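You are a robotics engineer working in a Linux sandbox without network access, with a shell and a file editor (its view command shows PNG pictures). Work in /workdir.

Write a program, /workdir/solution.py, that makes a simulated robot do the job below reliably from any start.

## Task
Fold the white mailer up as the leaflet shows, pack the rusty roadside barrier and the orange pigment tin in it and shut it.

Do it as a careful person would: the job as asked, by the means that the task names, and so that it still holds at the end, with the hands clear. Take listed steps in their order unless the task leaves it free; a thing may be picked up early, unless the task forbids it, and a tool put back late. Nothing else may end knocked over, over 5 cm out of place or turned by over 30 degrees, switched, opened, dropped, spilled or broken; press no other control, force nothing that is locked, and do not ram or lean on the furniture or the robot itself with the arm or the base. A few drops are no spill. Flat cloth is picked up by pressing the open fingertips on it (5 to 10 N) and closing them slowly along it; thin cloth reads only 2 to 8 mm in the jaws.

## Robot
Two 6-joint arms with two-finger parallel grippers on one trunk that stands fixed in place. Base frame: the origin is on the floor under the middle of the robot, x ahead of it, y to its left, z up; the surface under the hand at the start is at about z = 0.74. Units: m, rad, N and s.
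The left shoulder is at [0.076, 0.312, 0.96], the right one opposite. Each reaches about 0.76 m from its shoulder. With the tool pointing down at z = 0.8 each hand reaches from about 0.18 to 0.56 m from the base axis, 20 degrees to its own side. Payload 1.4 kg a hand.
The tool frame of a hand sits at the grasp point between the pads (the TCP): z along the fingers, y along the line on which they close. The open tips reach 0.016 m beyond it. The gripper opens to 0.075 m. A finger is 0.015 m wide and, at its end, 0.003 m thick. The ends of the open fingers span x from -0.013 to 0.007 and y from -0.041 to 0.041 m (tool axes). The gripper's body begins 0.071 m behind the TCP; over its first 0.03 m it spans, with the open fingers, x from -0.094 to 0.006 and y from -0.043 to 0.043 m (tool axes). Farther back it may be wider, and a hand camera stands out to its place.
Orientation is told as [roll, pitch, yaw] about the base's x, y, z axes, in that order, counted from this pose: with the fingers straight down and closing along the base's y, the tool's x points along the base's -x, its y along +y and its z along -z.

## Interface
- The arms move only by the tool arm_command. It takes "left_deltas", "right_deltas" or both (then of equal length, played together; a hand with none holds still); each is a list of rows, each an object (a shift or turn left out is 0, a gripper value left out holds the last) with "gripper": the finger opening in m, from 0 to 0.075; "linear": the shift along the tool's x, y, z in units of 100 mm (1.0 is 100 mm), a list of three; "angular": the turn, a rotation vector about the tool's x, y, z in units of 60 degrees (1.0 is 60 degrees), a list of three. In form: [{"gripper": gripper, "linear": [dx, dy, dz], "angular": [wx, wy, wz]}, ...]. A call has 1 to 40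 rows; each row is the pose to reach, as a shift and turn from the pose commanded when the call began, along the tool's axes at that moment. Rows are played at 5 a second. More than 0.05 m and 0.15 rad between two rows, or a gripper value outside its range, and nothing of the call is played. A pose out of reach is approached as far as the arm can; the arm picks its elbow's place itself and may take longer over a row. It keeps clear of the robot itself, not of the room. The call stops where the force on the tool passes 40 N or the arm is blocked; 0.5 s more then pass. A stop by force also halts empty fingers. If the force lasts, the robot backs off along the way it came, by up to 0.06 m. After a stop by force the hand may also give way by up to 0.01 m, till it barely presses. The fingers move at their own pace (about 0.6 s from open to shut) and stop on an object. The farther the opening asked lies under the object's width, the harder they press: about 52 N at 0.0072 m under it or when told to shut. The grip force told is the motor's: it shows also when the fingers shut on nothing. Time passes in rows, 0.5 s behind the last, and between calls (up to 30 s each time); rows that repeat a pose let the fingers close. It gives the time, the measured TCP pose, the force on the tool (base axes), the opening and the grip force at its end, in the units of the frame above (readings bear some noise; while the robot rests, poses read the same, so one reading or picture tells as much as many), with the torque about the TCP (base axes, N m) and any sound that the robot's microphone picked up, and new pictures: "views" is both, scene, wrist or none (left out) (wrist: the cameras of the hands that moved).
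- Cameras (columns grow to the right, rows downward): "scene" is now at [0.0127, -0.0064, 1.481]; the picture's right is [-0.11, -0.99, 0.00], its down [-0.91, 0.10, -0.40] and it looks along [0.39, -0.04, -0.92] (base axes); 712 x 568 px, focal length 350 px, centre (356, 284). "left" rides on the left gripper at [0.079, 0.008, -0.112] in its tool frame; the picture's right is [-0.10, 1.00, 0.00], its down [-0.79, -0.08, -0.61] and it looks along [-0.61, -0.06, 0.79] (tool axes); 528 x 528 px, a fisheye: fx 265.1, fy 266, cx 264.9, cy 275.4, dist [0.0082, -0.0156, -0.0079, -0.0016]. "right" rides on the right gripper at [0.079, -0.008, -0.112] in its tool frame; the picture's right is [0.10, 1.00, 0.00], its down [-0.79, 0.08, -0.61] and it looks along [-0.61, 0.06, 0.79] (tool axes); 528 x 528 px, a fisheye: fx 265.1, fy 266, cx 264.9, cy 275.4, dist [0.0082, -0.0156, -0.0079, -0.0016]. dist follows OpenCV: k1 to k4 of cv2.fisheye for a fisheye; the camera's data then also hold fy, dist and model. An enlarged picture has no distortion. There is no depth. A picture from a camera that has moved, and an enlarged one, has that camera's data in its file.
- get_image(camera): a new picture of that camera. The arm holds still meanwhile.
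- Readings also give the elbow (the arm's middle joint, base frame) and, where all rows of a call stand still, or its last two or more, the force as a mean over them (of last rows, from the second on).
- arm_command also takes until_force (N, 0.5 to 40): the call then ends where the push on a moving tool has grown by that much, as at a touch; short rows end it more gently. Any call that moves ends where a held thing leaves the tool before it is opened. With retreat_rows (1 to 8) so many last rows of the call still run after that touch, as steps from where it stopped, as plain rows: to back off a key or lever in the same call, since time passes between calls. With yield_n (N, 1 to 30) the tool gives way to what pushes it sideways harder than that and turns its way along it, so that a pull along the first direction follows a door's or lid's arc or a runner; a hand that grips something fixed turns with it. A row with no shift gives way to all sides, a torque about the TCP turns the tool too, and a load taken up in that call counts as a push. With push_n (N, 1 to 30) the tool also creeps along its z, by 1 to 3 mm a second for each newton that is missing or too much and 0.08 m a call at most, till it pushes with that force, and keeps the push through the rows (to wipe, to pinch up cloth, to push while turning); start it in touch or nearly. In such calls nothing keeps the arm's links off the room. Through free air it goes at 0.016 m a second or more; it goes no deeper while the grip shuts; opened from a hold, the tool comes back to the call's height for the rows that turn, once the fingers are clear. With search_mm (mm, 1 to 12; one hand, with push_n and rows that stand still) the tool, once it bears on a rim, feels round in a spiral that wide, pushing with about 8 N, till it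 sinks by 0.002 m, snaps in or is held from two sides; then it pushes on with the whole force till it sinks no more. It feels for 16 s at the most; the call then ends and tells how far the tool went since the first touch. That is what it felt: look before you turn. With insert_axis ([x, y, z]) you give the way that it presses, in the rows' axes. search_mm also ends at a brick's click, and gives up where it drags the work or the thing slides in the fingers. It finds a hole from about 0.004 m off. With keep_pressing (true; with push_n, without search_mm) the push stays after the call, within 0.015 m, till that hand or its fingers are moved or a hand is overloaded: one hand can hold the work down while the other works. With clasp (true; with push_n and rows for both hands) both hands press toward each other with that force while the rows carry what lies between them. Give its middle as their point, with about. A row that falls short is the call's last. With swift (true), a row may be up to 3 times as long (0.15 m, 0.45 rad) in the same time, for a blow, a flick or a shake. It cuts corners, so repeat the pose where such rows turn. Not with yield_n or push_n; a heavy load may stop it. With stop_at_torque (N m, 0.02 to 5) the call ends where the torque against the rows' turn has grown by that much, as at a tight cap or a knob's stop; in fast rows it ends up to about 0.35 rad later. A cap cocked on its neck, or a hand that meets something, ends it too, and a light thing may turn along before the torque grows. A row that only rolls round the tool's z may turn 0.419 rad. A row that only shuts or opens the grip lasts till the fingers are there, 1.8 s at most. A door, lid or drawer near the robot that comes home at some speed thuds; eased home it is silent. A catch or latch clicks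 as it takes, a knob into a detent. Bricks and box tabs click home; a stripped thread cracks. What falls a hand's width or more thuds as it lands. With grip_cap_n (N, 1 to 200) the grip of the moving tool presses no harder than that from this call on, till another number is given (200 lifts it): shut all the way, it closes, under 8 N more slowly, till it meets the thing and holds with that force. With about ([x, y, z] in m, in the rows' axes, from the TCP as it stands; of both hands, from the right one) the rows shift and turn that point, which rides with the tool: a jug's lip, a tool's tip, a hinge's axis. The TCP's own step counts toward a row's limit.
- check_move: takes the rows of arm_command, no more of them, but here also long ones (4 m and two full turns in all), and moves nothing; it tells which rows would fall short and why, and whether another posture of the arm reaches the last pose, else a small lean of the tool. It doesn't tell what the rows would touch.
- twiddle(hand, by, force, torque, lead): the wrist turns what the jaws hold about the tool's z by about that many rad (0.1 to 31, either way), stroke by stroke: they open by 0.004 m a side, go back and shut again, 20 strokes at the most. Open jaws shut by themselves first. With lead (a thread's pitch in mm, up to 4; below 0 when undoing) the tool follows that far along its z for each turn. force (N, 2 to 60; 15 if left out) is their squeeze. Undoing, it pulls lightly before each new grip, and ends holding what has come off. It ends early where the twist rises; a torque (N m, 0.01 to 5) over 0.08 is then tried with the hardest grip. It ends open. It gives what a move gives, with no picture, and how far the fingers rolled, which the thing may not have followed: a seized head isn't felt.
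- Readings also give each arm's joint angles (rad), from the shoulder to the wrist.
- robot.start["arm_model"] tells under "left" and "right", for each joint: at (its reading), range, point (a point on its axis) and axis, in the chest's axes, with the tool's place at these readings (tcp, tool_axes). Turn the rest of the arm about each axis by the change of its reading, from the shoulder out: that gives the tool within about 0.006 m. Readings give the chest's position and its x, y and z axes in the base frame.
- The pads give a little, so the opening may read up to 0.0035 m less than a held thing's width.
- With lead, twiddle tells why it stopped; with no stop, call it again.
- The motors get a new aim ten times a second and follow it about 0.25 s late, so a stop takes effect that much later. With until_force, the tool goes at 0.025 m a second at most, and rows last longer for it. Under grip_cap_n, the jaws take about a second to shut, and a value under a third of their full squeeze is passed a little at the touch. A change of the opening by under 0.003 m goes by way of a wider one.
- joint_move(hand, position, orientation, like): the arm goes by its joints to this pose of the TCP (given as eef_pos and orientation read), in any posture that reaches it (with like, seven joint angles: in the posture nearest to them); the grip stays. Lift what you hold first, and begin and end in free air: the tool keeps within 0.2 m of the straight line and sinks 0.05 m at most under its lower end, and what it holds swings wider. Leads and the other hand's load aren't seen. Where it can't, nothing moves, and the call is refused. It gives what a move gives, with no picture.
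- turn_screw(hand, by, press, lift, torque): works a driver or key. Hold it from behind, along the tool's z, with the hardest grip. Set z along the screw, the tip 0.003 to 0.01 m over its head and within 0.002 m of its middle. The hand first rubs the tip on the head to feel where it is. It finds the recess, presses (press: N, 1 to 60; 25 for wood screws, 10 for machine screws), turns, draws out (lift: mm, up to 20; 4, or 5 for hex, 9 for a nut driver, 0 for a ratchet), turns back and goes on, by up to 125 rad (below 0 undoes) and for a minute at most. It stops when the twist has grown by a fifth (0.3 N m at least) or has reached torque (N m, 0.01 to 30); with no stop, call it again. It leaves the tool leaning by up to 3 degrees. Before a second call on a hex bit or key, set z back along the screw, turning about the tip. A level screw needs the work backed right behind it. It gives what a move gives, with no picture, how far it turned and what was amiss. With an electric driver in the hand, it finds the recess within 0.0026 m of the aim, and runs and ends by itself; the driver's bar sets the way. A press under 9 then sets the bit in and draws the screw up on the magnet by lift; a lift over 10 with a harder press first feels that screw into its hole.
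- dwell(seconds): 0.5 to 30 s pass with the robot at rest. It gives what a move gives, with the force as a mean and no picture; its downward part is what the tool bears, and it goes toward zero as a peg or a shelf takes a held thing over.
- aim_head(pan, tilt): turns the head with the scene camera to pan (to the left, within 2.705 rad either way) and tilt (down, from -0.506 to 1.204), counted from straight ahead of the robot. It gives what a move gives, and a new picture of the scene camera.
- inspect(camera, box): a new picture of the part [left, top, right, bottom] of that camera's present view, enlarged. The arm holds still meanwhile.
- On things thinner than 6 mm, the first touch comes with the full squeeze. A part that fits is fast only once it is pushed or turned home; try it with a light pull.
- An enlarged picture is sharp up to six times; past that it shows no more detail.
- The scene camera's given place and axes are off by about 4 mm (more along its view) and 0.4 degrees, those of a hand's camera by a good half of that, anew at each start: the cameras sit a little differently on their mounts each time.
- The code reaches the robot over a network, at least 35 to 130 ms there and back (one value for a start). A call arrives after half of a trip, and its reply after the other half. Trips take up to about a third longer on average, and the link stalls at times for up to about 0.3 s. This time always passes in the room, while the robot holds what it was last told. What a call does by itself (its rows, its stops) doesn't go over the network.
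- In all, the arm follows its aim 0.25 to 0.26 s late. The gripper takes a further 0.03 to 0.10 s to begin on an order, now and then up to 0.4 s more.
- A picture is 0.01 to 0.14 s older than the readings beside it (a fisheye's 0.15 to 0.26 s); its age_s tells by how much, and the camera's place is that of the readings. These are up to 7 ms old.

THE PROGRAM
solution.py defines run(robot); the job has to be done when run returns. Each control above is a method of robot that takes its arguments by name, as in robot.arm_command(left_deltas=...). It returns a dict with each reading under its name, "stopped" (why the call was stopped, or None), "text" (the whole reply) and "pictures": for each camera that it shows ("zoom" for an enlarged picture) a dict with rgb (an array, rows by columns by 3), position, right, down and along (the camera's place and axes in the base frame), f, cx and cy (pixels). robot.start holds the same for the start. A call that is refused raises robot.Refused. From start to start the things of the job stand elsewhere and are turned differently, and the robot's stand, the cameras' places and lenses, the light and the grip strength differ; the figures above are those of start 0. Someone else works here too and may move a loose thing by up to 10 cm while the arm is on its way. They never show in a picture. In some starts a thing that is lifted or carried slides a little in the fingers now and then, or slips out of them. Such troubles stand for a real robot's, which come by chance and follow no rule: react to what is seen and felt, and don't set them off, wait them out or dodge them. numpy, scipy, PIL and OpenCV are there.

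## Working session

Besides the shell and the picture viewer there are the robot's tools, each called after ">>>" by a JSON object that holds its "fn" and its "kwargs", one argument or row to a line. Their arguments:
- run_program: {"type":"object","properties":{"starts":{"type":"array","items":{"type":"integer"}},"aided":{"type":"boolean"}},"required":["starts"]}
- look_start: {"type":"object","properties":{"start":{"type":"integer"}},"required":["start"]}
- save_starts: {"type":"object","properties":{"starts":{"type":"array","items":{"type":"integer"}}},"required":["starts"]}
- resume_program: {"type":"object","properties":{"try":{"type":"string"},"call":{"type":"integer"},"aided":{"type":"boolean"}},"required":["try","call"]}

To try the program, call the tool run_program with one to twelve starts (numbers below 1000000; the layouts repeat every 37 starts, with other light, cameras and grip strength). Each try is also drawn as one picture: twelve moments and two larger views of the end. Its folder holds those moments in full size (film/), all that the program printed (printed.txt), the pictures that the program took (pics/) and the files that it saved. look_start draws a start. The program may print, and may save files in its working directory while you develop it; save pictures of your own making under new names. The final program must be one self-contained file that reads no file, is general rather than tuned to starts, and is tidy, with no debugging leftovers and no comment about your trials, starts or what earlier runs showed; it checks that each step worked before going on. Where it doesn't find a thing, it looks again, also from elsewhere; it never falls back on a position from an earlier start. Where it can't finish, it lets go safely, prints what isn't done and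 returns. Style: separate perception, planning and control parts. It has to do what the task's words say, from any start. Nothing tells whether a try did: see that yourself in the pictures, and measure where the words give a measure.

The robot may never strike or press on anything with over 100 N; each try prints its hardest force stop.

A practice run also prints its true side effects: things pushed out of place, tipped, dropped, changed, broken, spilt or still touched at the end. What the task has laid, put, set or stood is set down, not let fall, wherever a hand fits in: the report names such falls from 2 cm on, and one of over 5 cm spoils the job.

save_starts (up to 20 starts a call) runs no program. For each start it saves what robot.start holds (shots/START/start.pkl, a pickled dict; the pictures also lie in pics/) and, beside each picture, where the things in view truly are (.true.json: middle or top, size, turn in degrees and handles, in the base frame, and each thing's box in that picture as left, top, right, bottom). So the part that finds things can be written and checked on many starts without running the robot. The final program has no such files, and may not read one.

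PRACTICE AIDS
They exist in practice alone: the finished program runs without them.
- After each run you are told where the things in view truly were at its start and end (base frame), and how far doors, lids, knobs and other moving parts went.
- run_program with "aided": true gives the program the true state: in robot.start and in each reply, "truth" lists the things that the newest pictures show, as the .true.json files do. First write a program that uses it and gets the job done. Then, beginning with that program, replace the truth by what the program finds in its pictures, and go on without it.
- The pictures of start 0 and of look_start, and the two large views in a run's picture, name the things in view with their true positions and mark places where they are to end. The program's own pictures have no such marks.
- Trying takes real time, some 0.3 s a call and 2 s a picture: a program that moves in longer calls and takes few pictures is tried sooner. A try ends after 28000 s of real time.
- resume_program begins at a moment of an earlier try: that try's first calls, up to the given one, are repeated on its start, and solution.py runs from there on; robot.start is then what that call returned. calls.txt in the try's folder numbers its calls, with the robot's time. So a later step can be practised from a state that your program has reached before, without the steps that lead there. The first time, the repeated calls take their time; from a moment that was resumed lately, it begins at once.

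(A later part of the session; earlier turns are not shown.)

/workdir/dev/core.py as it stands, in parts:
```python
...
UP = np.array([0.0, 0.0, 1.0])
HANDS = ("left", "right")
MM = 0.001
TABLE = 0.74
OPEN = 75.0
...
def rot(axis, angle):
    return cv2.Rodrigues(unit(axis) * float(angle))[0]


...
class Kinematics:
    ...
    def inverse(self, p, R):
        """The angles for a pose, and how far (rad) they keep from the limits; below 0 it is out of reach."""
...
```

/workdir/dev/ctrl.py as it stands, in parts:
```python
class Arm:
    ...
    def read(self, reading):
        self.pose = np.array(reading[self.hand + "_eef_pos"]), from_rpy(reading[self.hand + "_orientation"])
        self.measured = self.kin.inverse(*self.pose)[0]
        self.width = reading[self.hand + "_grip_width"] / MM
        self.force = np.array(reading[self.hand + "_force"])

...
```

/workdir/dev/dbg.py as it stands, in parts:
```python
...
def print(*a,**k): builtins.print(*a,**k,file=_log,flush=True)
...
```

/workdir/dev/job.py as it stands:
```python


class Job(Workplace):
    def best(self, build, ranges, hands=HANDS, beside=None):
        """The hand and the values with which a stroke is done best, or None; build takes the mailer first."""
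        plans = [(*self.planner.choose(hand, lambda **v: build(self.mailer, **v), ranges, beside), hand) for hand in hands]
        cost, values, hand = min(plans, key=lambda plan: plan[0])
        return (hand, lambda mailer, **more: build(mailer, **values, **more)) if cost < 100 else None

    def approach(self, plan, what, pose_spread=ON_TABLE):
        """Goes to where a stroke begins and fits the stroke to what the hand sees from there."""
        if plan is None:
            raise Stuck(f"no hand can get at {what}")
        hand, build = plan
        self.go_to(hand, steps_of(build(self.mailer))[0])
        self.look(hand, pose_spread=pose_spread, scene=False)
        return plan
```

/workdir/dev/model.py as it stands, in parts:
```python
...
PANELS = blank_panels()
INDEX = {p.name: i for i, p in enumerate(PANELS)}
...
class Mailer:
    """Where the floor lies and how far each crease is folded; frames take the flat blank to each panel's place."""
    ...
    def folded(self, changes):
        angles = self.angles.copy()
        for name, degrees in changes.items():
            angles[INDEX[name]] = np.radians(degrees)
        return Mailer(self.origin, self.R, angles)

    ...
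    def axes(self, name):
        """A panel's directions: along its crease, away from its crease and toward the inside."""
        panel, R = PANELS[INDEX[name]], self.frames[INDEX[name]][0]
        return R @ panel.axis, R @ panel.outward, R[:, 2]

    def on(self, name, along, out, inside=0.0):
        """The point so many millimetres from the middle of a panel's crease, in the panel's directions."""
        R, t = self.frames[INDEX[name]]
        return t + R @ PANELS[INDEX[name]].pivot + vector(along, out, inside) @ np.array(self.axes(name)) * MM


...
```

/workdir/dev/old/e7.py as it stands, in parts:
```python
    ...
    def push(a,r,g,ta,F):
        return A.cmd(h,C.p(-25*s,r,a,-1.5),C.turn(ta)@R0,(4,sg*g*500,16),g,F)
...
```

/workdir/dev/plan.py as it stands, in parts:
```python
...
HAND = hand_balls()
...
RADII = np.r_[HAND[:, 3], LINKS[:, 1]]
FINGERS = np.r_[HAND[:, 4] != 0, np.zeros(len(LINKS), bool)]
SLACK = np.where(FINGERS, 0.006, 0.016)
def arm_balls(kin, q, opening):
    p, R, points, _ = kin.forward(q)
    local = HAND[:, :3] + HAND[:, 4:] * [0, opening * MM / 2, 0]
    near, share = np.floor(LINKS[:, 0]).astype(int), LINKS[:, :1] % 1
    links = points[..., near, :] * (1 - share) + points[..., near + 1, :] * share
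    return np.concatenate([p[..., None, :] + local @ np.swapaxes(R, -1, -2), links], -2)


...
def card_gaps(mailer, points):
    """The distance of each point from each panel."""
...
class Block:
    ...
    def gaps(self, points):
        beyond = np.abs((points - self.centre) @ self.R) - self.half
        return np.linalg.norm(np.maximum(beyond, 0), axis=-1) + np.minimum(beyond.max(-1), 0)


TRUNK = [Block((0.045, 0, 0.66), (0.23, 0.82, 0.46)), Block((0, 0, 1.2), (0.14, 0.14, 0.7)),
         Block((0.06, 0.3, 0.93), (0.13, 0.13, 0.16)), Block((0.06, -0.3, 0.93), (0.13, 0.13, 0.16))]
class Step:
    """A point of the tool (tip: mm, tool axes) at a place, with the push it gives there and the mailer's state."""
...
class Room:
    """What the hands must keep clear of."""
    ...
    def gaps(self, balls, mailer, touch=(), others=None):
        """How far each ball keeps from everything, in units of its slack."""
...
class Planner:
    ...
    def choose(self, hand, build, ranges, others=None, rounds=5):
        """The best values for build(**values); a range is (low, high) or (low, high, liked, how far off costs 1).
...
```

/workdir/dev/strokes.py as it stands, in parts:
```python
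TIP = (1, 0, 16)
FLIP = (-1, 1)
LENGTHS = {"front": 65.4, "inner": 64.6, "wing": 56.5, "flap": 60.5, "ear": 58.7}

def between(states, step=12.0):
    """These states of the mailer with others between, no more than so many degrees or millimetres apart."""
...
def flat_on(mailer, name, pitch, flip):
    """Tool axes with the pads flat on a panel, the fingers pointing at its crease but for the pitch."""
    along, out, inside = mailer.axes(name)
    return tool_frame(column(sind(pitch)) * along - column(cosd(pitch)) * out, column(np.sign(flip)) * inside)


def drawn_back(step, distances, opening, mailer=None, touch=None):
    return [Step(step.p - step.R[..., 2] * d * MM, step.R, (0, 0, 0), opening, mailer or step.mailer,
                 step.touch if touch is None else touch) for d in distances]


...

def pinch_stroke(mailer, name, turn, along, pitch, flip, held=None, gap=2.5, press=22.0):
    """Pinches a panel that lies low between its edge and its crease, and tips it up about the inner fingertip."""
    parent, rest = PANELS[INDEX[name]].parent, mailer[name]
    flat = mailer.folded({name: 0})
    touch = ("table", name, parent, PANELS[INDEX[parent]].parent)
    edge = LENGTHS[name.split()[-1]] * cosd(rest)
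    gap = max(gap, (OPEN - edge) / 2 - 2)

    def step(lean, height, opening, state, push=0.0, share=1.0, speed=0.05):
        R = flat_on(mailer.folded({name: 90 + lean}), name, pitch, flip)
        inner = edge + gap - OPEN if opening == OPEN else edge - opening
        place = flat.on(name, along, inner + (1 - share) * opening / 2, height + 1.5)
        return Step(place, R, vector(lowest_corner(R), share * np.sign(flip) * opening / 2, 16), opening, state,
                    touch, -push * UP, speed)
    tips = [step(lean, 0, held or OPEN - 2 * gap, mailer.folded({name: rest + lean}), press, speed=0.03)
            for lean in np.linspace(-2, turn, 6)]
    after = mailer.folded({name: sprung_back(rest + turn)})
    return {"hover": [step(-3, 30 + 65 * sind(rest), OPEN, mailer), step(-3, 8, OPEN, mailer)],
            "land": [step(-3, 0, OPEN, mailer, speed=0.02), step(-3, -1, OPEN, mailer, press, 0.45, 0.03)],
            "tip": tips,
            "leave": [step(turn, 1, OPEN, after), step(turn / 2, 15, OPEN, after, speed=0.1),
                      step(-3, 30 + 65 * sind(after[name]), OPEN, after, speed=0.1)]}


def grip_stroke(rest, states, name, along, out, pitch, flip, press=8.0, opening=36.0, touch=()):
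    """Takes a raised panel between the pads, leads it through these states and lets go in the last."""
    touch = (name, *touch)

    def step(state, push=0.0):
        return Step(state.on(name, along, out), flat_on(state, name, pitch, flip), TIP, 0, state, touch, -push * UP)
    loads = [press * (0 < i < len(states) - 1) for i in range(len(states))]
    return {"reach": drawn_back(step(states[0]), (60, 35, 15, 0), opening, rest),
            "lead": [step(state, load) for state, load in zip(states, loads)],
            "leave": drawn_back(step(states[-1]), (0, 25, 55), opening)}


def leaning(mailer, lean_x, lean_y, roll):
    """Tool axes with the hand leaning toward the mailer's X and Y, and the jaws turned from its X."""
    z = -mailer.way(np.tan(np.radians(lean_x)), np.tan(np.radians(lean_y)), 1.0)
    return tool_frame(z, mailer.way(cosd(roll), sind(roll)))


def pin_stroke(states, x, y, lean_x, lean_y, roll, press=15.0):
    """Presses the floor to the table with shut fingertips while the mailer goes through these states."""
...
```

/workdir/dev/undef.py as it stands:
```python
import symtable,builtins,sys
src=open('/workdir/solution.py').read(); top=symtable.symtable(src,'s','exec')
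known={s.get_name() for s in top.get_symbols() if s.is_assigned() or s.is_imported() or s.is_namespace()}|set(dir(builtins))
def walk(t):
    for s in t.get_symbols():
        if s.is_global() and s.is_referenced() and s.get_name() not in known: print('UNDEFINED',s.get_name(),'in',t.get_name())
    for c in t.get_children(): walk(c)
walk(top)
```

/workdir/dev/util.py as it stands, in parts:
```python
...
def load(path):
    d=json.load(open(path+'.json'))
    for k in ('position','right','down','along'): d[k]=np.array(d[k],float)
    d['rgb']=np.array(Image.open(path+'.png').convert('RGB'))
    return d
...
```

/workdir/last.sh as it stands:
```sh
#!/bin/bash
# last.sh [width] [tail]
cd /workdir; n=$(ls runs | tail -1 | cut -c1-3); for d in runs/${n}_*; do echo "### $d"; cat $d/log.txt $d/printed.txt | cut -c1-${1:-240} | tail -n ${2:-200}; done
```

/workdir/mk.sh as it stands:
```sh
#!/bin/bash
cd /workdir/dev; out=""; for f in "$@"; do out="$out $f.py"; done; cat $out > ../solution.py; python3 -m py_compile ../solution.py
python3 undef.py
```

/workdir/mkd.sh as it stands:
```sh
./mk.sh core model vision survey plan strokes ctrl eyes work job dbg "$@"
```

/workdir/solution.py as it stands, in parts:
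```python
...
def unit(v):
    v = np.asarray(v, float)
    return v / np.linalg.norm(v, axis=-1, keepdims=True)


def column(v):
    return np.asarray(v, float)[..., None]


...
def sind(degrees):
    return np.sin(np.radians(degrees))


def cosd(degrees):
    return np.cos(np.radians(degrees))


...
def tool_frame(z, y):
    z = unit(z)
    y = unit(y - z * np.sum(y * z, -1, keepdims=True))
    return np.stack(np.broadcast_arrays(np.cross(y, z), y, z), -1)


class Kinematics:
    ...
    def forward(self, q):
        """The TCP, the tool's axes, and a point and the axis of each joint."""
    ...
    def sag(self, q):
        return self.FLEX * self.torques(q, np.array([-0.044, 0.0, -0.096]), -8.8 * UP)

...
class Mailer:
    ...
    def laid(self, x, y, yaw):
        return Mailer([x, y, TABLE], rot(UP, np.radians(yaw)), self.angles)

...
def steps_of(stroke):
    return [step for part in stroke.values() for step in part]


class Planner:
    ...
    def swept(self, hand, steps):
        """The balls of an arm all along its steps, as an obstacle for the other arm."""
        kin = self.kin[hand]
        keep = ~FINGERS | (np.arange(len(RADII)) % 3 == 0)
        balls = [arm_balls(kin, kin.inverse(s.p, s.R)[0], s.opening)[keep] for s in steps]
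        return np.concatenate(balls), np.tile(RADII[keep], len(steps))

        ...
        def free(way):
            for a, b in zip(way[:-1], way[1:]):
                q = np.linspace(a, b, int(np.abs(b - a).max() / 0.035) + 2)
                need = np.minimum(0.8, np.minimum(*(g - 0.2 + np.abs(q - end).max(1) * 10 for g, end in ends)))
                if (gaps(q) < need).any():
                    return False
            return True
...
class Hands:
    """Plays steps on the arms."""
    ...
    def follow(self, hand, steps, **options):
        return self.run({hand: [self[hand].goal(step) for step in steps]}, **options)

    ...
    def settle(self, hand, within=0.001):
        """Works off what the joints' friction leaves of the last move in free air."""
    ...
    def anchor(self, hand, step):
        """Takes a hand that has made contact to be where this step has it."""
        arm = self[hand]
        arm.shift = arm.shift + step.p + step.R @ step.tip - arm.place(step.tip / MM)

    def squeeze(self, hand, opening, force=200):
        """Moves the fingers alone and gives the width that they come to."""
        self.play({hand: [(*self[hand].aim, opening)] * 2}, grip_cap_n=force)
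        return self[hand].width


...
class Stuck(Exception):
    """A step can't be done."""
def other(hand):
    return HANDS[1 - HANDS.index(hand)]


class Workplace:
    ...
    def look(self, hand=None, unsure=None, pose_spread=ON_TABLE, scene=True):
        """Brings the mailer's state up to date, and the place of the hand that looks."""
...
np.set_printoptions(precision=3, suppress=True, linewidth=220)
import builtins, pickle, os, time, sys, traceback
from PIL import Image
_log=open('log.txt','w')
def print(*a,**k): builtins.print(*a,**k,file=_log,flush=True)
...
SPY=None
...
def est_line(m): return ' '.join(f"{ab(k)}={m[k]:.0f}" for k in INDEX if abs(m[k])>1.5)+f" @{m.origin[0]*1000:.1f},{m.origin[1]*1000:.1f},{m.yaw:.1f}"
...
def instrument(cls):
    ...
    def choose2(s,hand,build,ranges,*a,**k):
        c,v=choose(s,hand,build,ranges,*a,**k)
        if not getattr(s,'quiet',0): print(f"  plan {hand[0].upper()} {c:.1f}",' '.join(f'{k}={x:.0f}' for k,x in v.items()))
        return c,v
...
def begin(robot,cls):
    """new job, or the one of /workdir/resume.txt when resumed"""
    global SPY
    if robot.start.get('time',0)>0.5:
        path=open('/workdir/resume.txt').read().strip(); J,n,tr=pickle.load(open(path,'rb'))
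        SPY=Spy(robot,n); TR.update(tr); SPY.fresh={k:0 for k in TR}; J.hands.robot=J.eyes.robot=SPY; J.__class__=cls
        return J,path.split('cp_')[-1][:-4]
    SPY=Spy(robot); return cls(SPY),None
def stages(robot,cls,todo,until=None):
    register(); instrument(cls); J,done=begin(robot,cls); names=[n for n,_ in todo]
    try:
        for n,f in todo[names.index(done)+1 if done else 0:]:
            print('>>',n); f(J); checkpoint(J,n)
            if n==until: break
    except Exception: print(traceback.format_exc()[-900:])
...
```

>>> {"fn": "resume_program", "kwargs": {
  "try": "021_start2",
  "call": 34,
  "aided": true
}}

```text
start 2: the program ran to its end; ended at 234 s after 70 calls; force stops 0; side effects: none; picture: runs/023_start2/film.png
truly, at the start (base frame, m): white mailer middle [0.426, 0.18, 0.741], turned -42.0 degrees; rusty roadside barrier middle [0.4, -0.359, 0.752], turned 166.0 degrees; white mailer inside top [0.429, 0.183, 0.743], turned -42.0 degrees; orange pigment tin middle [0.401, -0.219, 0.749], turned 87.0 degrees; white mailer right front ear middle [0.454, 0.03, 0.741], turned to -0.0 degrees (shut 90.0, open 0.0); white mailer left inner wall middle [0.277, 0.317, 0.741], turned to 0.0 degrees (shut 90.0, open 0.0); white mailer left wall top middle [0.303, 0.293, 0.741], turned to 0.0 degrees (shut 90.0, open 0.0); white mailer left back ear middle [0.398, 0.331, 0.741], turned to 0.0 degrees (shut 90.0, open 0.0); white mailer left outer wall middle [0.329, 0.269, 0.741], turned to 0.0 degrees (shut 90.0, open 0.0); mailer leaflet middle [0.687, -0.216, 0.873], turned -95.0 degrees; white mailer front wall middle [0.363, 0.111, 0.741], turned to 0.0 degrees (shut 90.0, open 0.0); white mailer left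 lid wing middle [0.47, 0.394, 0.741], turned to 0.0 degrees (shut 90.0, open 0.0); white mailer right inner wall middle [0.576, 0.044, 0.741], turned to 0.0 degrees (shut 90.0, open 0.0); white mailer right wall top middle [0.549, 0.068, 0.741], turned to 0.0 degrees (shut 90.0, open 0.0); white mailer right outer wall middle [0.523, 0.092, 0.741], turned to 0.0 degrees (shut 90.0, open 0.0); white mailer left front ear middle [0.273, 0.194, 0.741], turned to -0.0 degrees (shut 90.0, open 0.0)
truly, at the end (base frame, m): white mailer middle [0.413, 0.187, 0.741], turned -43.0 degrees; rusty roadside barrier middle [0.4, -0.359, 0.752], turned 166.0 degrees; white mailer inside top [0.416, 0.19, 0.743], turned -43.0 degrees; orange pigment tin middle [0.401, -0.219, 0.749], turned 87.0 degrees; white mailer left inner wall middle [0.274, 0.318, 0.766], turned to 48.2 degrees (shut 90.0, open 0.0); white mailer left wall top middle [0.291, 0.301, 0.742], turned to 1.2 degrees (shut 90.0, open 0.0); white mailer left outer wall middle [0.317, 0.277, 0.741], turned to 0.0 degrees (shut 90.0, open 0.0); white mailer left front ear middle [0.262, 0.205, 0.753], turned to 0.0 degrees (shut 90.0, open 0.0); white mailer left back ear middle [0.387, 0.338, 0.742], turned to 0.1 degrees (shut 90.0, open 0.0); white mailer front wall middle [0.35, 0.12, 0.753], turned to 20.8 degrees (shut 90.0, open 0.0); white mailer left lid wing middle [0.46, 0.399, 0.742], turned to 0.0 degrees (shut 90.0, open 0.0); white mailer back wall middle [0.477, 0.255, 0.741], turned to -0.0 degrees (shut 90.0, open 0.0); white mailer lid middle [0.541, 0.323, 0.741], turned to 0.0 degrees (shut 90.0, open 0.0); green rag middle [0.377, -0.574, 0.761], its own corners [[0.382, -0.514, 0.742],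 [0.295, -0.549, 0.742], [0.452, -0.553, 0.764], [0.479, -0.562, 0.741]], 24% lying open; white mailer right outer wall middle [0.508, 0.097, 0.742], turned to 0.0 degrees (shut 90.0, open 0.0); white mailer right front ear middle [0.44, 0.037, 0.753], turned to -0.0 degrees (shut 90.0, open 0.0)
truly, parts that move: white mailer right front ear turns from 90 (shut) to 0 (open) degrees: -0 at the start, -0 to -0 on the way, -0 at the end; white mailer left inner wall turns from 90 (shut) to 0 (open) degrees: 0 at the start, -0.1 to 96.6 on the way, 48.2 at the end; white mailer left wall top turns from 90 (shut) to 0 (open) degrees: 0 at the start, 0 to 13.3 on the way, 1.2 at the end; white mailer left back ear turns from 90 (shut) to 0 (open) degrees: 0 at the start, 0 to 0.1 on the way, 0.1 at the end; white mailer left outer wall turns from 90 (shut) to 0 (open) degrees: 0 at the start, -0.2 to 0.4 on the way, 0 at the end; white mailer front wall turns from 90 (shut) to 0 (open) degrees: 0 at the start, 0 to 51.2 on the way, 20.8 at the end; white mailer left lid wing turns from 90 (shut) to 0 (open) degrees: 0 at the start, 0 to 0 on the way, 0 at the end; white mailer right inner wall turns from 90 (shut) to 0 (open) degrees: 0 at the start, 0 to 0 on the way, -0 at the end
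```

```bash
cd /workdir; ./last.sh 200
```

```text
### runs/023_start2
>> front
  plan L 0.0 along=40 pitch=0 flip=0
  [36] look 190/200 [ 0.  -0.  -0.1] Lfe=-2 @428.5,175.9,-43.0 | @426,180,-42
  [40] shut L tip[-41, -93, 2] err[-1, -1, 1] w=71.0 F[1, 2, 23] | @425,180,-42
    ['62/0', '42/0', '40/0', '40/0', '39/0'] [0.6 1.9 0.1]
  [47] look 211/227 [ 0.  -0.  -1.6] front=5 Lfe=-2 Rfe=-3 Rbe=2 @428.4,173.8,-42.7 | @424,178,-42
  [51] shut L tip[-45, -95, 0] err[-4, -3, -1] w=67.8 F[-2, 0, 22] | @424,177,-42
    ['68/9', '66/18', '40/7', '39/7', '39/7'] [4.4 2.4 1.4]
  [58] look 222/229 [ 0.   0.  -1.4] front=9 Lfe=-2 Rfe=-3 @428.4,172.0,-42.8 | front=7 @425,176,-42
  [61] shut L tip[-43, -93, 1] err[-3, -1, -1] w=70.7 F[-1, 1, 22] | front=7 @424,176,-42
    ['70/16', '69/26', '61/33', '61/42', '61/51'] [2.8 2.7 1.3]
  [68] look 213/218 [ 0.1 -0.  -3.1] front=19 back=2 Lbe=2 Rbe=2 @430.2,173.6,-42.9 | front=21 @426,178,-42
== front call 68 t=160 real=98
>> li
  plan L 0.0 along=0 pitch=-0 flip=-0
  [70] look 249/262 [ 0.  -0.   0.5] front=20 @429.9,177.0,-42.3 | front=21 @426,178,-42
  [75] shut L tip[-202, -1, 2] err[-2, -1, 0] w=68.6 F[1, 2, 23] | front=21 @424,179,-42
    ['68/5', '68/11', '65/22', '64/37', '63/47'] [1.8 1.  0.5]
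  [82] look 263/272 [ 0.   0.  -0.7] front=20 Lfe=-2 Linner=18 @428.2,176.6,-42.6 | front=21 Linner=18 @425,179,-42
  [85] shut L tip[-201, -2, 1] err[-2, -2, 0] w=70.5 F[0, -1, 22] | front=21 Linner=18 @423,181,-42
    ['64/34', '47/54', '40/68', '40/77', '40/86'] [4.7 1.7 0.9]
  [92] look 267/273 [ 0.   0.  -1.4] front=20 flap=2 Lfe=-2 Linner=42 Rbe=2 Rwall=2 Rwing=2 @425.5,178.1,-43.0 | front=21 Linner=42 @422,181,-42
  [97] shut L tip[-192, 0, 0] err[0, 0, -1] w=42.1 F[0, 0, 20] | front=21 Ltop=4 Linner=56 @411,187,-43
    ['40/66', '40/73', '39/80', '39/88', '39/97'] [-5.3  0.4  1.4]
  [104] look 317/325 [ 0. -0. -2.] front=19 Linner=48 Rbe=3 Rwall=2 Rwing=2 @416.8,184.8,-43.8 | front=21 Linner=48 @413,187,-43
== li call 104 t=233 real=205
```

```bash
cd /workdir
cat dev/t15.py dev/lib.py; python3 - <<'E'
import pickle,numpy as np
L=pickle.load(open('/workdir/dev/layouts.pkl','rb'))
for k,v in (L.items() if isinstance(L,dict) else enumerate(L)):
    print(k,v if k==0 else '')
    break
E
```

```text
import os; os.environ['PARTS']='core model vision plan survey strokes'
exec(open('/workdir/dev/lib.py').read())
room=Room(); pl=Planner(room)
def best(f,hs=HANDS):
    c,h=min((f(h),h) for h in hs); return f"{h[0].upper()}{c:<2.0f}" if c<100 else ' - '
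def pinch(m,name,h):
    return pl.choose(h,lambda **k:pinch_stroke(m,name,45,**k),dict(along=(*GRIP_SPOTS[name.split()[-1]],0,60),pitch=(-35,35,0,15),flip=FLIP),rounds=2)[0]
def over(m,name,h,ch,al,pr=60):
    st=between([m.folded(c) for c in ch],25)
    return pl.choose(h,lambda **k:grip_stroke(st[0],st,name,**k),dict(along=(*al,0,90),out=(20,40),pitch=(-pr,pr,0,35),flip=FLIP),rounds=2)[0]
part=int(sys.argv[1])
for yaw in ((-135,-110,-90),(-70,-45,-20))[part]:
  for x in (0.3,0.36,0.42):
    row=[]
    for y in (-0.03,0.06,0.15,0.25):
        m=Mailer([x,y,TABLE],rot(UP,np.radians(yaw)))
        a=best(lambda h:pinch(m,'front',h))+best(lambda h:over(m,'front',h,[{'front':a} for a in (60,135,73)],(-80,80)))
        for s in ('left','right'):
            a+=' '+best(lambda h:pinch(m,s+' inner',h))+best(lambda h:over(m,s+' inner',h,[{s+' inner':a,s+' top':b} for a,b in ((60,0),(84,61))],(-45,45)))
        a+=' '+min([best(lambda h:over(m,s+' back ear',h,[{'back':a,'front':73} for a in (50,135,73)],(-5,25),70)) for s in ('left','right')],key=lambda t:999 if '-' in t else int(t[1:]))
        row.append(a)
    print(f'{yaw:4} {x:.2f}',*row,sep=' | ',flush=True)
import json,sys,os,glob,pickle
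from PIL import Image
for _f in os.environ.get('PARTS','core model vision').split(): exec(open(f'/workdir/dev/{_f}.py').read())
np.set_printoptions(precision=4, suppress=True, linewidth=200)
def loadpic(path):
    path=path[:-4] if path.endswith('.png') else path
    d=json.load(open(path+'.json')); d['rgb']=np.array(Image.open(path+'.png').convert('RGB')); return d
def overlay(view,m,scale=2,all=True):
    im=cv2.resize(view.rgb,None,fx=scale,fy=scale,interpolation=cv2.INTER_CUBIC).copy()
    panel,place,pix,nor=outline_in(view,m.frames)
    if len(pix):
      off,f=find_edges(view,pix,nor,3)
      for p,o,ff in zip(pix,off,f):
        c=(0,255,0) if ff and abs(o)<1.3 else (255,0,0)
        cv2.circle(im,tuple(np.round(((p+0.5)*scale-0.5)*16).astype(int).tolist()),16,c,-1,cv2.LINE_AA,4)
    return im
def save(ims,path='/workdir/pics/m.png',cols=3):
    h=max(i.shape[0] for i in ims); w=max(i.shape[1] for i in ims); cols=min(cols,len(ims))
    out=np.zeros((h*((len(ims)+cols-1)//cols),w*cols,3),np.uint8)
    for k,i in enumerate(ims): out[k//cols*h:k//cols*h+i.shape[0],k%cols*w:k%cols*w+i.shape[1]]=i
    Image.fromarray(out).save(path)
def truth(s,cam='scene'):
    return {x['name']:x for x in json.load(open(f'/workdir/shots/{s}/pics/000_{cam}.true.json'))['things']}
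def start(s): return pickle.load(open(f'/workdir/shots/{s}/start.pkl','rb'))
def recs(d):
    out=[]; f=open(d+'/rec.pkl','rb')
    try:
        while True: out.append(pickle.load(f))
    except EOFError: return out
def lastrun(): return sorted(glob.glob('/workdir/runs/*'))[-1]
0 {'table': (np.float64(0.31000000000000016), np.float64(0.9000000000000007), np.float64(-0.43999999999999984), np.float64(0.46000000000000096)), 'leaflet': (array([ 0.79449333, -0.23034518,  0.875     ]), np.float64(0.045690563805803684)), 'mailer': (array([0.445, 0.142, 0.74 ]), array([[ 0.61566148,  0.78801075,  0.        ],
       [-0.78801075,  0.61566148,  0.        ],
       [ 0.        ,  0.        ,  1.        ]])), 'barrier': ([0.484, -0.181, 0.752], 99.0), 'tin': [0.58, -0.167, 0.749]}
```

```bash
cd /workdir; python3 - <<'E'
s=open('dev/strokes.py').read()
a=s.index('def grip_stroke'); b=s.index('def leaning')
s=s[:a]+'''def grip_stroke(rest, states, name, along, out, pitch, flip, push=None, touch=()):
    """Takes a raised panel between the pads, leads it through these states and lets go in the last.

    push gives for a state the force with which the hand bears down while a crease turns.
    """
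    touch = (name, *touch)

    def step(state, force=(0, 0, 0), aside=0.0):
        return Step(state.on(name, along, out, aside), flat_on(state, name, pitch, flip), TIP, 0, state, touch, force)
    edge, root = (np.mean((rest.on(name, 0, reach) - states[0].on(name, 0, 0)) @ states[0].axes(name)[2]) / MM
                  for reach in (LENGTHS[name.split()[-1]], 30))
    turning = [np.any(a.angles != b.angles) for a, b in zip(states[:-2], states[1:])]
    forces = [push(state) if push and turns else np.zeros(3) for state, turns in zip(states[1:], turning)]
    return {"reach": drawn_back(step(states[0], aside=(edge + root) / 2), (60, 35, 15, 0),
                                min(abs(edge - root) + 30, OPEN), rest),
            "lead": [step(state, force) for state, force in zip(states, [np.zeros(3), *forces, np.zeros(3)])],
            "leave": drawn_back(step(states[-1]), (0, 25, 55), 36)}


'''+s[b:]
open('dev/strokes.py','w').write(s)
E
cat > dev/t16.py <<'E'
import os,time; os.environ['PARTS']='core model vision plan survey strokes'
exec(open('/workdir/dev/lib.py').read())
room=Room(); pl=Planner(room)
def f(c): return f"{c:<2.0f}" if c<100 else '- '
def pinch(m,name,h,al):
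    return pl.choose(h,lambda **k:pinch_stroke(m,name,45,**k),dict(along=al,pitch=(-35,35,0,15),flip=FLIP),rounds=2)[0]
def back(m,w0,w1):
    m=m.folded({'left wing':30})
    st=between([m.folded({'left wing':w,'back':b}) for w,b in ((w0,0),(w1,60),(w1,135),(w1,75))],25)
    return pl.choose('left',lambda **k:grip_stroke(m,st,'left wing',**k),dict(along=(-30,30,0,90),out=(8,30),pitch=(-50,50,0,45),flip=FLIP),rounds=3)
def pin(m):
    return pl.choose('right',lambda **k:pin_stroke([m,m.folded({'back':80})],**k),dict(x=(-40,80),y=(-35,30),lean_x=(-30,30,0,15),lean_y=(-30,30,0,15),roll=(-180,180)),rounds=2)[0]
part=int(sys.argv[1]); t=time.time()
for yaw in ((-130,-110,-90),(-70,-50,-30))[part]:
  for x in (0.3,0.35,0.4):
    row=[]
    for y in (0.0,0.08,0.16,0.24):
        m=Mailer([x,y,TABLE],rot(UP,np.radians(yaw))).folded({'front':73})
        r=m.folded({s+' '+n:35 for s in ('left','right') for n in ('top','inner')})
        row.append(f(pinch(r,'left wing','left',(5,28)))+' '+f(pin(r))+' '+''.join(f(back(mm,45,w1)[0]) for mm in (m,) for w1 in (0,20))+' '+''.join(f(back(mm,45,w1)[0]) for mm in (r,) for w1 in (0,20)))
    print(f'{yaw:4} {x:.2f}',*row,sep=' | ',flush=True)
print(time.time()-t)
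E
python3 -c "
exec(open('/workdir/dev/core.py').read());exec(open('/workdir/dev/model.py').read())
for n in ('left wing','right wing','front','left inner','left front ear','left back ear'): print(n,PANELS[INDEX[n]].axis)"
export OMP_NUM_THREADS=1 OPENBLAS_NUM_THREADS=1; python3 dev/t16.py 0 > /tmp/a & python3 dev/t16.py 1 > /tmp/b; wait; cat /tmp/a /tmp/b
```

```text
left wing [ 0.  1. -0.]
right wing [ 0. -1.  0.]
front [-1.  0.  0.]
left inner [ 0.  1. -0.]
left front ear [ 0.  1. -0.]
left back ear [ 0.  1. -0.]
-130 0.30 | 3  0  - -  - -  | 2  0  - -  - -  | 1  1  - -  - -  | 0  3  - -  - - 
-130 0.35 | 7  0  - -  - -  | 4  0  - -  - -  | 3  1  - -  - -  | 2  3  - -  - - 
-130 0.40 | -  0  - -  - -  | 10 0  - -  - -  | 5  1  - -  - -  | 5  8  - -  - - 
-110 0.30 | 4  0  - -  - -  | 1  0  - -  - -  | 0  0  - -  - -  | 0  1  - -  - - 
-110 0.35 | 6  0  - -  - -  | 3  0  - -  - -  | 1  1  - -  - -  | 1  1  - -  - - 
-110 0.40 | -  0  - -  - -  | 5  0  - -  - -  | 4  1  - -  - -  | 4  4  - -  - - 
 -90 0.30 | 4  0  - -  - -  | 2  0  - -  - -  | 0  0  - -  - -  | 0  1  - -  - - 
 -90 0.35 | 8  0  - -  - -  | 3  0  - -  - -  | 1  0  - -  - -  | 1  2  - -  - - 
 -90 0.40 | -  0  - -  - -  | 5  0  - -  - -  | 3  2  - -  - -  | 2  4  - -  - - 
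92.46379065513611
 -70 0.30 | 4  0  - -  - -  | 1  0  - -  - -  | 0  0  - -  - -  | 0  2  - -  - - 
 -70 0.35 | 8  0  - -  - -  | 3  0  - -  - -  | 1  0  - -  - -  | 1  3  - -  - - 
 -70 0.40 | -  0  - -  - -  | 6  0  - -  - -  | 4  1  - -  - -  | 2  4  - -  - - 
 -50 0.30 | 3  0  - -  - -  | 1  0  - -  - -  | 0  0  - -  - -  | 0  1  - -  - - 
 -50 0.35 | 5  0  - -  - -  | 3  0  - -  - -  | 1  1  - -  - -  | 0  4  - -  - - 
 -50 0.40 | 10 0  - -  - -  | 6  1  - -  - -  | 3  1  - -  - -  | 2  7  - -  - - 
 -30 0.30 | 2  0  - -  - -  | 0  0  - -  - -  | 0  0  - -  - -  | 0  4  - -  - - 
 -30 0.35 | 8  0  - -  - -  | 1  0  - -  - -  | 1  1  - -  - -  | 0  5  - -  - - 
 -30 0.40 | -  0  - -  - -  | 4  0  - -  - -  | 3  2  - -  - -  | 2  12 - -  - - 
95.21119856834412
```

```bash
cd /workdir; cat >> dev/dbg.py <<'E'
E
cat > dev/why.py <<'E'
def why(pl,hand,stroke,others=None):
    """per step: tightest joint, tightest gap"""
    kin=pl.kin[hand]; out=[]
    for part,steps in stroke.items():
        row=[]
        for s in steps:
            q,mg=kin.inverse(s.p,s.R); d=np.minimum(q-kin.LOW,kin.HIGH-q); j=d.argmin()
            b=arm_balls(kin,q,s.opening); g=pl.room.gaps(b,s.mailer,s.touch,others); i=g.argmin()
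            t=''
            if mg<0.15: t+=f"J{j+1}={np.degrees(q[j]):.0f}" if d[j]<=mg+1e-9 else f"far{mg:.2f}"
            if g[i]<0.7:
                who='finger' if FINGERS[i] else 'link' if i>=len(HAND) else 'cam' if HAND[i,0]>0.01 else 'body'
                cg=card_gaps(s.mailer,b[i:i+1])[:,0]; cg[[INDEX[n] for n in s.touch if n in INDEX]]+=FINGERS[i]
                c={PANELS[cg.argmin()].name:cg.min(),'table':b[i,2]-TABLE+(FINGERS[i] and 'table' in s.touch),'trunk':min(k.gaps(b[i]) for k in TRUNK),**{k:v.gaps(b[i]) for k,v in pl.room.blocks.items()}}
                k=min(c,key=c.get); k=k if (c[k]-RADII[i])/SLACK[i]<g[i]+0.05 else 'arm'
                t+=f" {who}/{k}:{g[i]:.1f}"
            row.append(t or '.')
        out.append(part+': '+', '.join(row))
    return '\n'.join(out)
E
cat > dev/t17.py <<'E'
import os,time; os.environ['PARTS']='core model vision plan survey strokes why'
exec(open('/workdir/dev/lib.py').read())
room=Room(); pl=Planner(room)
for yaw,x,y in ((-110,.33,.1),(-70,.33,.1),(-40,.35,.08)):
  m=Mailer([x,y,TABLE],rot(UP,np.radians(yaw))).folded({'front':73,'left wing':30})
  for w0,w1 in ((45,10),):
    st=between([m.folded({'left wing':w,'back':b}) for w,b in ((w0,0),(w1,60),(w1,135),(w1,75))],25)
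    b=lambda **k:grip_stroke(m,st,'left wing',**k)
    c,v=pl.choose('left',b,dict(along=(-30,30,0,90),out=(8,30),pitch=(-50,50,0,45),flip=FLIP),rounds=3)
    print(yaw,round(c),{k:round(x) for k,x in v.items()}); print(why(pl,'left',b(**v)))
E
python3 dev/t17.py
```

```text
-110 290 {'along': 6, 'out': 30, 'pitch': -21, 'flip': 0}
reach: far-0.65, far-0.56, far-0.49, J4=114 finger/left back ear:0.0
lead: J6=-144, J4=112, J4=112, J4=110, J4=112, J4=86, ., J4=81 body/left inner:0.3, ., J4=80, J4=94
leave: J4=94, J4=101, J4=110
-70 660 {'along': 17, 'out': 23, 'pitch': 15, 'flip': -1}
reach: ., ., .,  finger/table:-0.9
lead: ., ., ., J4=-94, J4=-142 cam/left inner:0.6, J4=-184 cam/left inner:0.2, J4=138 cam/left inner:-0.5, J4=107 link/table:-2.0, J4=131 cam/left inner:-0.7, J4=-200 cam/left inner:-0.1, J4=-167 cam/left inner:0.4
leave: J4=-167 cam/left inner:0.4, J4=-184 cam/table:0.3, J4=152 cam/table:-0.1
-40 376 {'along': -22, 'out': 14, 'pitch': -38, 'flip': 0}
reach: .,  finger/table:-0.3,  finger/table:-2.1,  finger/table:-3.5
lead:  body/table:-0.4, ., ., ., ., J3=167 cam/trunk:-0.3, J3=174 cam/trunk:-2.3, J3=168 cam/trunk:-3.8, J3=174 cam/trunk:-2.7, J3=171 cam/trunk:-1.1,  cam/trunk:0.6
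leave:  cam/trunk:0.6,  cam/trunk:-0.3,  cam/trunk:-0.6
```

```bash
cd /workdir; sed -i 's/"ear": 58.7}/"ear": 58.7, "lid": 150.0}/' dev/strokes.py
cat > dev/t16.py <<'E'
import os,time; os.environ['PARTS']='core model vision plan survey strokes why'
exec(open('/workdir/dev/lib.py').read())
room=Room(); pl=Planner(room)
def f(c): return f"{c:<2.0f}" if c<100 else '- '
def lid(m,h,a,b):
    st=between([m.folded({'back':x}) for x in (a,b)],30)
    def build(**k):
        s=grip_stroke(st[0],st,'lid',touch=('left wing','right wing','flap'),**k); s.pop('leave'); return s
    return pl.choose(h,build,dict(along=(-70,70),out=(60,105),pitch=(-80,80),flip=FLIP),rounds=3)
def wing(m,w,b):
    m=m.folded({'left wing':40})
    st=between([m.folded({'left wing':w,'back':x}) for x in (0,b)],30)
    return pl.choose('left',lambda **k:grip_stroke(m,st,'left wing',**k),dict(along=(-25,25,0,90),out=(12,30),pitch=(-40,40,0,45),flip=FLIP),rounds=2)
part=int(sys.argv[1]); t=time.time()
for yaw in ((-110,-90),(-70,-45))[part]:
  for x in (0.3,0.36,0.42):
    row=[]
    for y in (0.0,0.1,0.2):
        m=Mailer([x,y,TABLE],rot(UP,np.radians(yaw)))
        row.append(f(wing(m,70,95)[0])+' '+' '.join(''.join(f(lid(m,h,a,b)[0]) for h in HANDS) for a,b in ((55,135),(75,135),(75,155))))
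    print(f'{yaw:4} {x:.2f}',*row,sep=' | ',flush=True)
print(time.time()-t)
E
export OMP_NUM_THREADS=1 OPENBLAS_NUM_THREADS=1; python3 dev/t16.py 0 > /tmp/a & python3 dev/t16.py 1 > /tmp/b; wait; cat /tmp/a /tmp/b
```

```text
-110 0.30 | -  - -  - -  - -  | -  - -  - -  - -  | -  - -  - -  - - 
-110 0.36 | -  - 0  - 0  - -  | -  - 0  - 0  - -  | -  - 2  - 2  - - 
-110 0.42 | -  - 0  - 0  - -  | -  - 0  - 0  - -  | -  - 0  - 0  - - 
 -90 0.30 | -  - -  - -  - -  | -  - -  1 -  - -  | -  - -  - -  - - 
 -90 0.36 | -  - -  0 0  - -  | -  - 3  7 0  - -  | -  - 0  - 0  - - 
 -90 0.42 | -  - -  0 0  - -  | -  - 7  - 0  - -  | -  - -  - 0  - 8 
17.811307907104492
 -70 0.30 | -  - -  - -  - -  | -  - -  111  - -  | -  - -  130  - - 
 -70 0.36 | -  0 -  0 -  - -  | -  - -  3 -  - -  | -  - -  5 -  - - 
 -70 0.42 | -  0 -  0 -  - -  | -  11-  3 -  - -  | -  - -  5 -  - - 
 -45 0.30 | -  4 -  2 -  - -  | -  10-  2 -  - -  | -  - -  3 -  - - 
 -45 0.36 | -  4 -  1 -  - -  | -  7 -  0 -  - -  | -  - -  4 -  11- 
 -45 0.42 | 5  0 -  0 -  4 -  | 5  0 -  0 -  4 -  | -  - -  0 -  8 - 
18.187052488327026
```

```bash
cd /workdir; python3 - <<'E'
s=open('dev/t16.py').read(); s=s[:s.index('part=int')]
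s+='''
part=int(sys.argv[1]); t=time.time()
if part==2:
  for yaw,x,y in ((-100,.36,.1),(-60,.38,.08)):
    m=Mailer([x,y,TABLE],rot(UP,np.radians(yaw))); c,v=wing(m,70,80); m=m.folded({'left wing':40})
    print(round(c),{k:round(x) for k,x in v.items()}); print(why(pl,'left',grip_stroke(m,between([m.folded({'left wing':70,'back':x}) for x in (0,80)],30),'left wing',**v)))
  sys.exit()
for yaw in ((-125,-110,-95),(-65,-50,-35))[part]:
  for x in (0.34,0.38,0.42):
    row=[]
    for y in (0.0,0.1,0.2):
        m=Mailer([x,y,TABLE],rot(UP,np.radians(yaw))); h=HANDS[1-part]
        row.append(''.join(f(wing(m,w,b)[0]) for w,b in ((55,60),(55,85),(90,85)))+' '+''.join(f(lid(m,h,a,b)[0]) for a,b in ((25,135),(40,135),(75,145))))
    print(f'{yaw:4} {x:.2f}',*row,sep=' | ',flush=True)
'''
open('dev/t18.py','w').write(s)
E
export OMP_NUM_THREADS=1 OPENBLAS_NUM_THREADS=1; python3 dev/t18.py 0 > /tmp/a & python3 dev/t18.py 1 > /tmp/b; wait; cat /tmp/a /tmp/b; python3 dev/t18.py 2
```

```text
-125 0.34 | 16- -  - - -  | 12- -  - - -  | 15- -  - - - 
-125 0.38 | - - -  1 0 12 | - - -  0 0 -  | - - -  8 7 - 
-125 0.42 | - - -  1 0 1  | - - -  0 0 1  | - - -  0 0 5 
-110 0.34 | 1 - -  - 9 -  | 0 - -  8 7 -  | 2 - -  - 10- 
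-110 0.38 | 10- -  - 5 10 | 5 - -  2 0 -  | 7 - -  2 1 - 
-110 0.42 | - - -  - 8 3  | - - -  1 0 5  | - - -  1 0 8 
 -95 0.34 | 0 - -  - - -  | 0 - -  - 12-  | 0 - -  - 6 - 
 -95 0.38 | 0 - -  - - -  | 0 - -  - 11-  | 0 - -  - 3 - 
 -95 0.42 | 4 - -  - - 6  | 2 - -  - 102  | 6 - -  - - 0 
 -65 0.34 | 0 - -  138 -  | 0 - -  - - -  | 2 - -  - - - 
 -65 0.38 | 0 - 2  7 1 11 | 0 - 0  - - 11 | 0 - -  - - - 
 -65 0.42 | 0 6 11 121 1  | 0 - 6  - - 3  | 0 - -  - - 5 
 -50 0.34 | 0 9 10 - - -  | 0 - -  - - 10 | 1 - -  - - - 
 -50 0.38 | 0 3 4  0 0 8  | 0 - 0  - 136  | 0 - 0  - - 10
 -50 0.42 | 0 3 8  0 0 2  | 0 8 0  - 4 1  | 0 - 0  - - 5 
 -35 0.34 | 1 - -  - 5 -  | 0 - 6  - - 2  | 15- 9  - - 7 
 -35 0.38 | 0 7 -  3 2 8  | 0 4 4  2 2 2  | 0 - 0  - - 3 
 -35 0.42 | 0 1 8  0 0 3  | 0 1 5  0 0 2  | 0 140  - - 3 
141 {'along': -17, 'out': 19, 'pitch': 0, 'flip': 0}
reach: far-0.15, far-0.12, far-0.10, far-0.09 finger/table:0.5
lead: far-0.08, ., ., J4=-91
leave: J4=-91, J4=-94, J4=-98 link/trunk:0.2
9 {'along': 20, 'out': 19, 'pitch': -12, 'flip': 0}
reach: ., ., .,  finger/table:0.5
lead: ., ., ., .
leave: ., .,  cam/trunk:0.1
```

```bash
cd /workdir
cat >> dev/strokes.py <<'E'


def roll_stroke(states, side, along, pitch, flip, outer, inner):
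    """Straddles a side wall and its inner wall with the open jaws and closes the two on each other."""
    touch = tuple(f"{side} {part}" for part in ("wall", "top", "inner"))

    def step(state, spare=0.0, push=0.0):
        late = np.clip((state[touch[1]] + state[touch[2]] - 110) / 60, 0, 1)
        a = state.on(touch[0], along, outer + (38 - outer) * late, -1.5)
        b = state.on(touch[2], along, inner + (27 - inner) * late, -1.5)
        y, crease = unit(a - b), state.axes(touch[0])[0]
        R = tool_frame(column(cosd(pitch)) * np.cross(y, crease) * -1 + column(sind(pitch)) * crease,
                       column(np.sign(flip)) * y)
        opening = min(np.max(np.linalg.norm(a - b, axis=-1)) / MM + spare, OPEN)
        return Step((a + b) / 2, R, TIP, opening, state, touch, -push * UP, 0.04)
    return {"reach": drawn_back(step(states[0]), (70, 45, 20, 0), OPEN),
            "lead": [step(state) for state in states],
            "leave": drawn_back(step(states[-1]), (0, 30, 60), 30)}
E
cat >> dev/job.py <<'E'
    def through(self, mailer, changes):
        """The mailer's states as these changes are made one after the other."""
        states = [mailer]
        for change in changes:
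            states.append(states[-1].folded(change) if isinstance(change, dict) else states[-1].laid(*change))
        return between(states[1:], 15)

    def lift_edge(self, name, spots, hands=HANDS):
        """Pinches a flat panel up till it rests high enough to be gripped."""
        for _ in range(6):
            if self.mailer[name] > 27:
                return
            plan = self.best(lambda m, **v: pinch_stroke(m, name, 48, **v),
                             dict(along=(*spots, np.mean(spots), 40), pitch=(-35, 35, 0, 12), flip=FLIP), hands)
            hand, build = self.approach(plan, name)
            stroke, rest = build(self.mailer), self.mailer[name]
            self.hands.follow(hand, stroke["hover"])
            self.hands.settle(hand)
            self.hands.follow(hand, stroke["land"])
            stroke = build(self.mailer, held=self.hands.squeeze(hand, 40, 12))
            tell(self, hand, "shut")
            self.hands.anchor(hand, stroke["tip"][0])
            for step in stroke["tip"]:
                step.opening = 40
            self.hands.follow(hand, stroke["tip"])
            tell(self, hand, "tipped")
            self.hands.follow(hand, stroke["leave"], grip_cap_n=200)
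            self.mailer = stroke["leave"][-1].mailer
            self.look(hand, {name: (rest - 3, self.mailer[name] + 30)})
        raise Stuck(f"the {name} doesn't come up")

    def grip_plan(self, name, changes, ranges, hands=HANDS, **options):
        return self.best(lambda m, **v: grip_stroke(m, self.through(m, changes), name, **v, **options),
                         dict(ranges, flip=FLIP), hands)

    def lead(self, plan, name, each=False):
        hand, build = self.approach(plan, name)
        stroke = build(self.mailer)
        self.hands.follow(hand, stroke["reach"])
        self.hands.follow(hand, stroke["lead"][:1])
        self.hands.squeeze(hand, 0)
        tell(self, hand, "gripped")
        for steps in ([[s] for s in stroke["lead"][1:]] if each else [stroke["lead"][1:]]):
            self.hands.follow(hand, steps)
            tell(self, hand, "led " + est_line(steps[-1].mailer))
        self.hands.follow(hand, stroke["leave"])
        self.mailer = stroke["leave"][-1].mailer
        return hand

    def pin(self, plan, x, y):
        """Holds the floor down with the hand that the plan leaves free."""
        steps = steps_of(plan[1](self.mailer))
        states = [self.mailer] + [step.mailer for step in steps[4:-3:2]]
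        ranges = dict(x=x, y=y, lean_x=(-35, 35, 0, 15), lean_y=(-35, 35, 0, 15), roll=(-180, 180))
        hand, build = self.approach(self.best(lambda m, **v: pin_stroke([m] + states[1:], **v), ranges, [other(plan[0])],
                                              self.planner.swept(plan[0], steps)), "the floor")
        stroke = build(self.mailer)
        self.hands.follow(hand, stroke["hover"] + stroke["land"])
        tell(self, hand, "pinned")
        return hand, stroke["leave"]
E
sed -i 's/    tips = \[step(lean, 0, held or OPEN - 2 \* gap, mailer.folded({name: rest + lean}), press, speed=0.03)/    tips = [step(lean, 0, held or OPEN - 2 * gap, mailer.folded({name: rest + lean}), press,\n                 speed=0.003 if 0 < lean < 3 and rest < 5 else 0.03)/; s/for lean in np.linspace(-2, turn, 6)\]/for lean in (-2, *np.linspace(2, turn, 5))]/; s/gap=2.5, press=22.0/gap=2.5, press=26.0/' dev/strokes.py
cat > dev/e12.py <<'E'
down=lambda s:-8*UP
def precrease(J):
    J.look()
    p=J.grip_plan('left inner',[{'left inner':60},{'left inner':80,'left top':70},{'left inner':50,'left top':35},(0.36,0.14,-80)],dict(along=(-45,45,0,60),out=(22,35),pitch=(-45,45,0,30)),['left'],push=down)
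    h=J.lead(p,'inner',True); J.look(h,{'left top':(0,60),'left inner':(20,70)})
def front(J):
    J.lift_edge('front',(25,80))
    p=J.grip_plan('front',[{'front':55},{'front':135},{'front':80}],dict(along=(-80,80,0,90),out=(22,35),pitch=(-55,55,0,30)),push=down)
    h=J.lead(p,'front',True); J.look(h,{'front':(50,95)})
def ear(J):
    n='left front ear'
    p=J.grip_plan(n,[{n:0},{n:160},{n:88}],dict(along=(-12,0),out=(28,45),pitch=(55,125,90,30)),['left'])
    h2,leave=J.pin(p,(-60,80),(-20,45))
    h=J.lead(p,n,True); J.hands.follow(h2,leave); J.look(h,{n:(50,110),'front':(50,95)})
def run(robot):
    stages(robot,Job,[('li',0),('pre',precrease),('front',front),('ear',ear)])
E
cat > dev/fake.py <<'E'
"""dry run: fake.py checkpoint  (perfect arms, looks change nothing)"""
import sys,os,time; os.chdir('/tmp'); cp=sys.argv[1]
src=open('/workdir/solution.py').read().replace("open('/workdir/resume.txt').read().strip()",repr(cp)).replace("_log=open('log.txt','w')","_log=sys.stdout").replace("import builtins, pickle","import sys, builtins, pickle")
exec(src); exec(open('/workdir/dev/why.py').read())
def play(s,rows,**o):
    SPY.n+=1
    for h,poses in rows.items():
        a=s[h]; *a.aim,a.opening=poses[-1]; a.adrift=False; a.width=max(a.opening,3) if a.opening!=40 else 68
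        a.measured=a.target-a.offsets-a.kin.sag(a.target)+a.kin.FLEX*a.torque; a.pose=a.kin.forward(a.measured)[:2]; SPY.t+=0.2*len(poses)+0.6
    return True
Hands.play=play
def instrument(cls):
    cls.look=lambda s,*a,**k:None
    ch=Planner.choose
    def choose2(s,hand,build,ranges,*a,**k):
        t=time.time(); c,v=ch(s,hand,build,ranges,*a,**k)
        if not getattr(s,'quiet',0):
            print(f"  plan {hand[0].upper()} {c:.1f}",' '.join(f'{k}={x:.0f}' for k,x in v.items()),f'{time.time()-t:.1f}s')
            if c>float(os.environ.get('WHY',1e9)): print(why(s,hand,build(**v),*a[:1]))
        return c,v
    Planner.choose=choose2
tell=lambda *a:None; snap=tell
class R: start={'time':1}; Refused=Exception
run(R)
E
./mkd.sh e12; WHY=8 python3 dev/fake.py /workdir/runs/023_start2/cp_li.pkl
```

```text
>> pre
  plan L 135.9 along=45 out=24 pitch=5 flip=-0 0.7s
reach: .,  cam/trunk:0.1,  cam/trunk:0.5, .
lead: ., ., ., ., ., ., ., J4=95, ., ., ., ., ., ., ., .
leave: ., ., .
Traceback (most recent call last):
  File "<string>", line 1422, in stages
  File "<string>", line 1439, in precrease
  File "<string>", line 1316, in lead
  File "<string>", line 1274, in approach
sol.Stuck: no hand can get at inner
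```

```bash
cd /workdir; sed -i "s/\[{'left inner':60},{'left inner':80,'left top':70},{'left inner':50,'left top':35},(0.36,0.14,-80)\]/[{'left inner':70},(0.36,0.14,-80),{'left inner':80,'left top':70},{'left inner':50,'left top':35}]/" dev/e12.py; ./mkd.sh e12; WHY=8 python3 dev/fake.py /workdir/runs/023_start2/cp_li.pkl
```

```text
>> pre
  plan L 0.3 along=29 out=24 pitch=2 flip=-0 0.7s
== pre call 123 t=26 real=1
>> front
  plan L 0.3 along=58 pitch=-5 flip=1 0.4s
  plan R 144.7 along=25 pitch=35 flip=-1 0.4s
hover: ., .
land: ., .
tip: ., ., ., ., far0.07, far-0.17
leave: far-0.18, ., .
  plan L 150.7 along=-80 out=29 pitch=-13 flip=0 0.6s
reach:  body/trunk:-1.0,  body/trunk:-0.5,  body/trunk:-0.6,  link/trunk:-1.0
lead:  finger/right front ear:-0.3,  finger/right front ear:-0.3,  finger/right front ear:-0.3,  finger/right front ear:-0.3,  finger/right front ear:-0.3,  finger/right front ear:-0.3, J4=83 finger/right front ear:-0.3,  finger/right front ear:-0.3,  finger/right front ear:-0.3,  finger/right front ear:-0.3,  finger/right front ear:-0.3
leave: ., ., .
  plan R 125.8 along=-80 out=31 pitch=50 flip=-1 0.6s
reach:  body/trunk:-0.3,  link/trunk:-0.0,  link/trunk:-0.2,  link/trunk:-0.4
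lead:  finger/right front ear:-0.3,  finger/right front ear:-0.3,  finger/right front ear:-0.3,  finger/right front ear:-0.3,  finger/right front ear:-0.3,  finger/right front ear:-0.3,  finger/right front ear:-0.3,  finger/right front ear:-0.3,  finger/right front ear:-0.3,  finger/right front ear:-0.3,  finger/right front ear:-0.3
leave: ., ., .
Traceback (most recent call last):
  File "<string>", line 1422, in stages
  File "<string>", line 1443, in front
  File "<string>", line 1316, in lead
  File "<string>", line 1274, in approach
sol.Stuck: no hand can get at front
```

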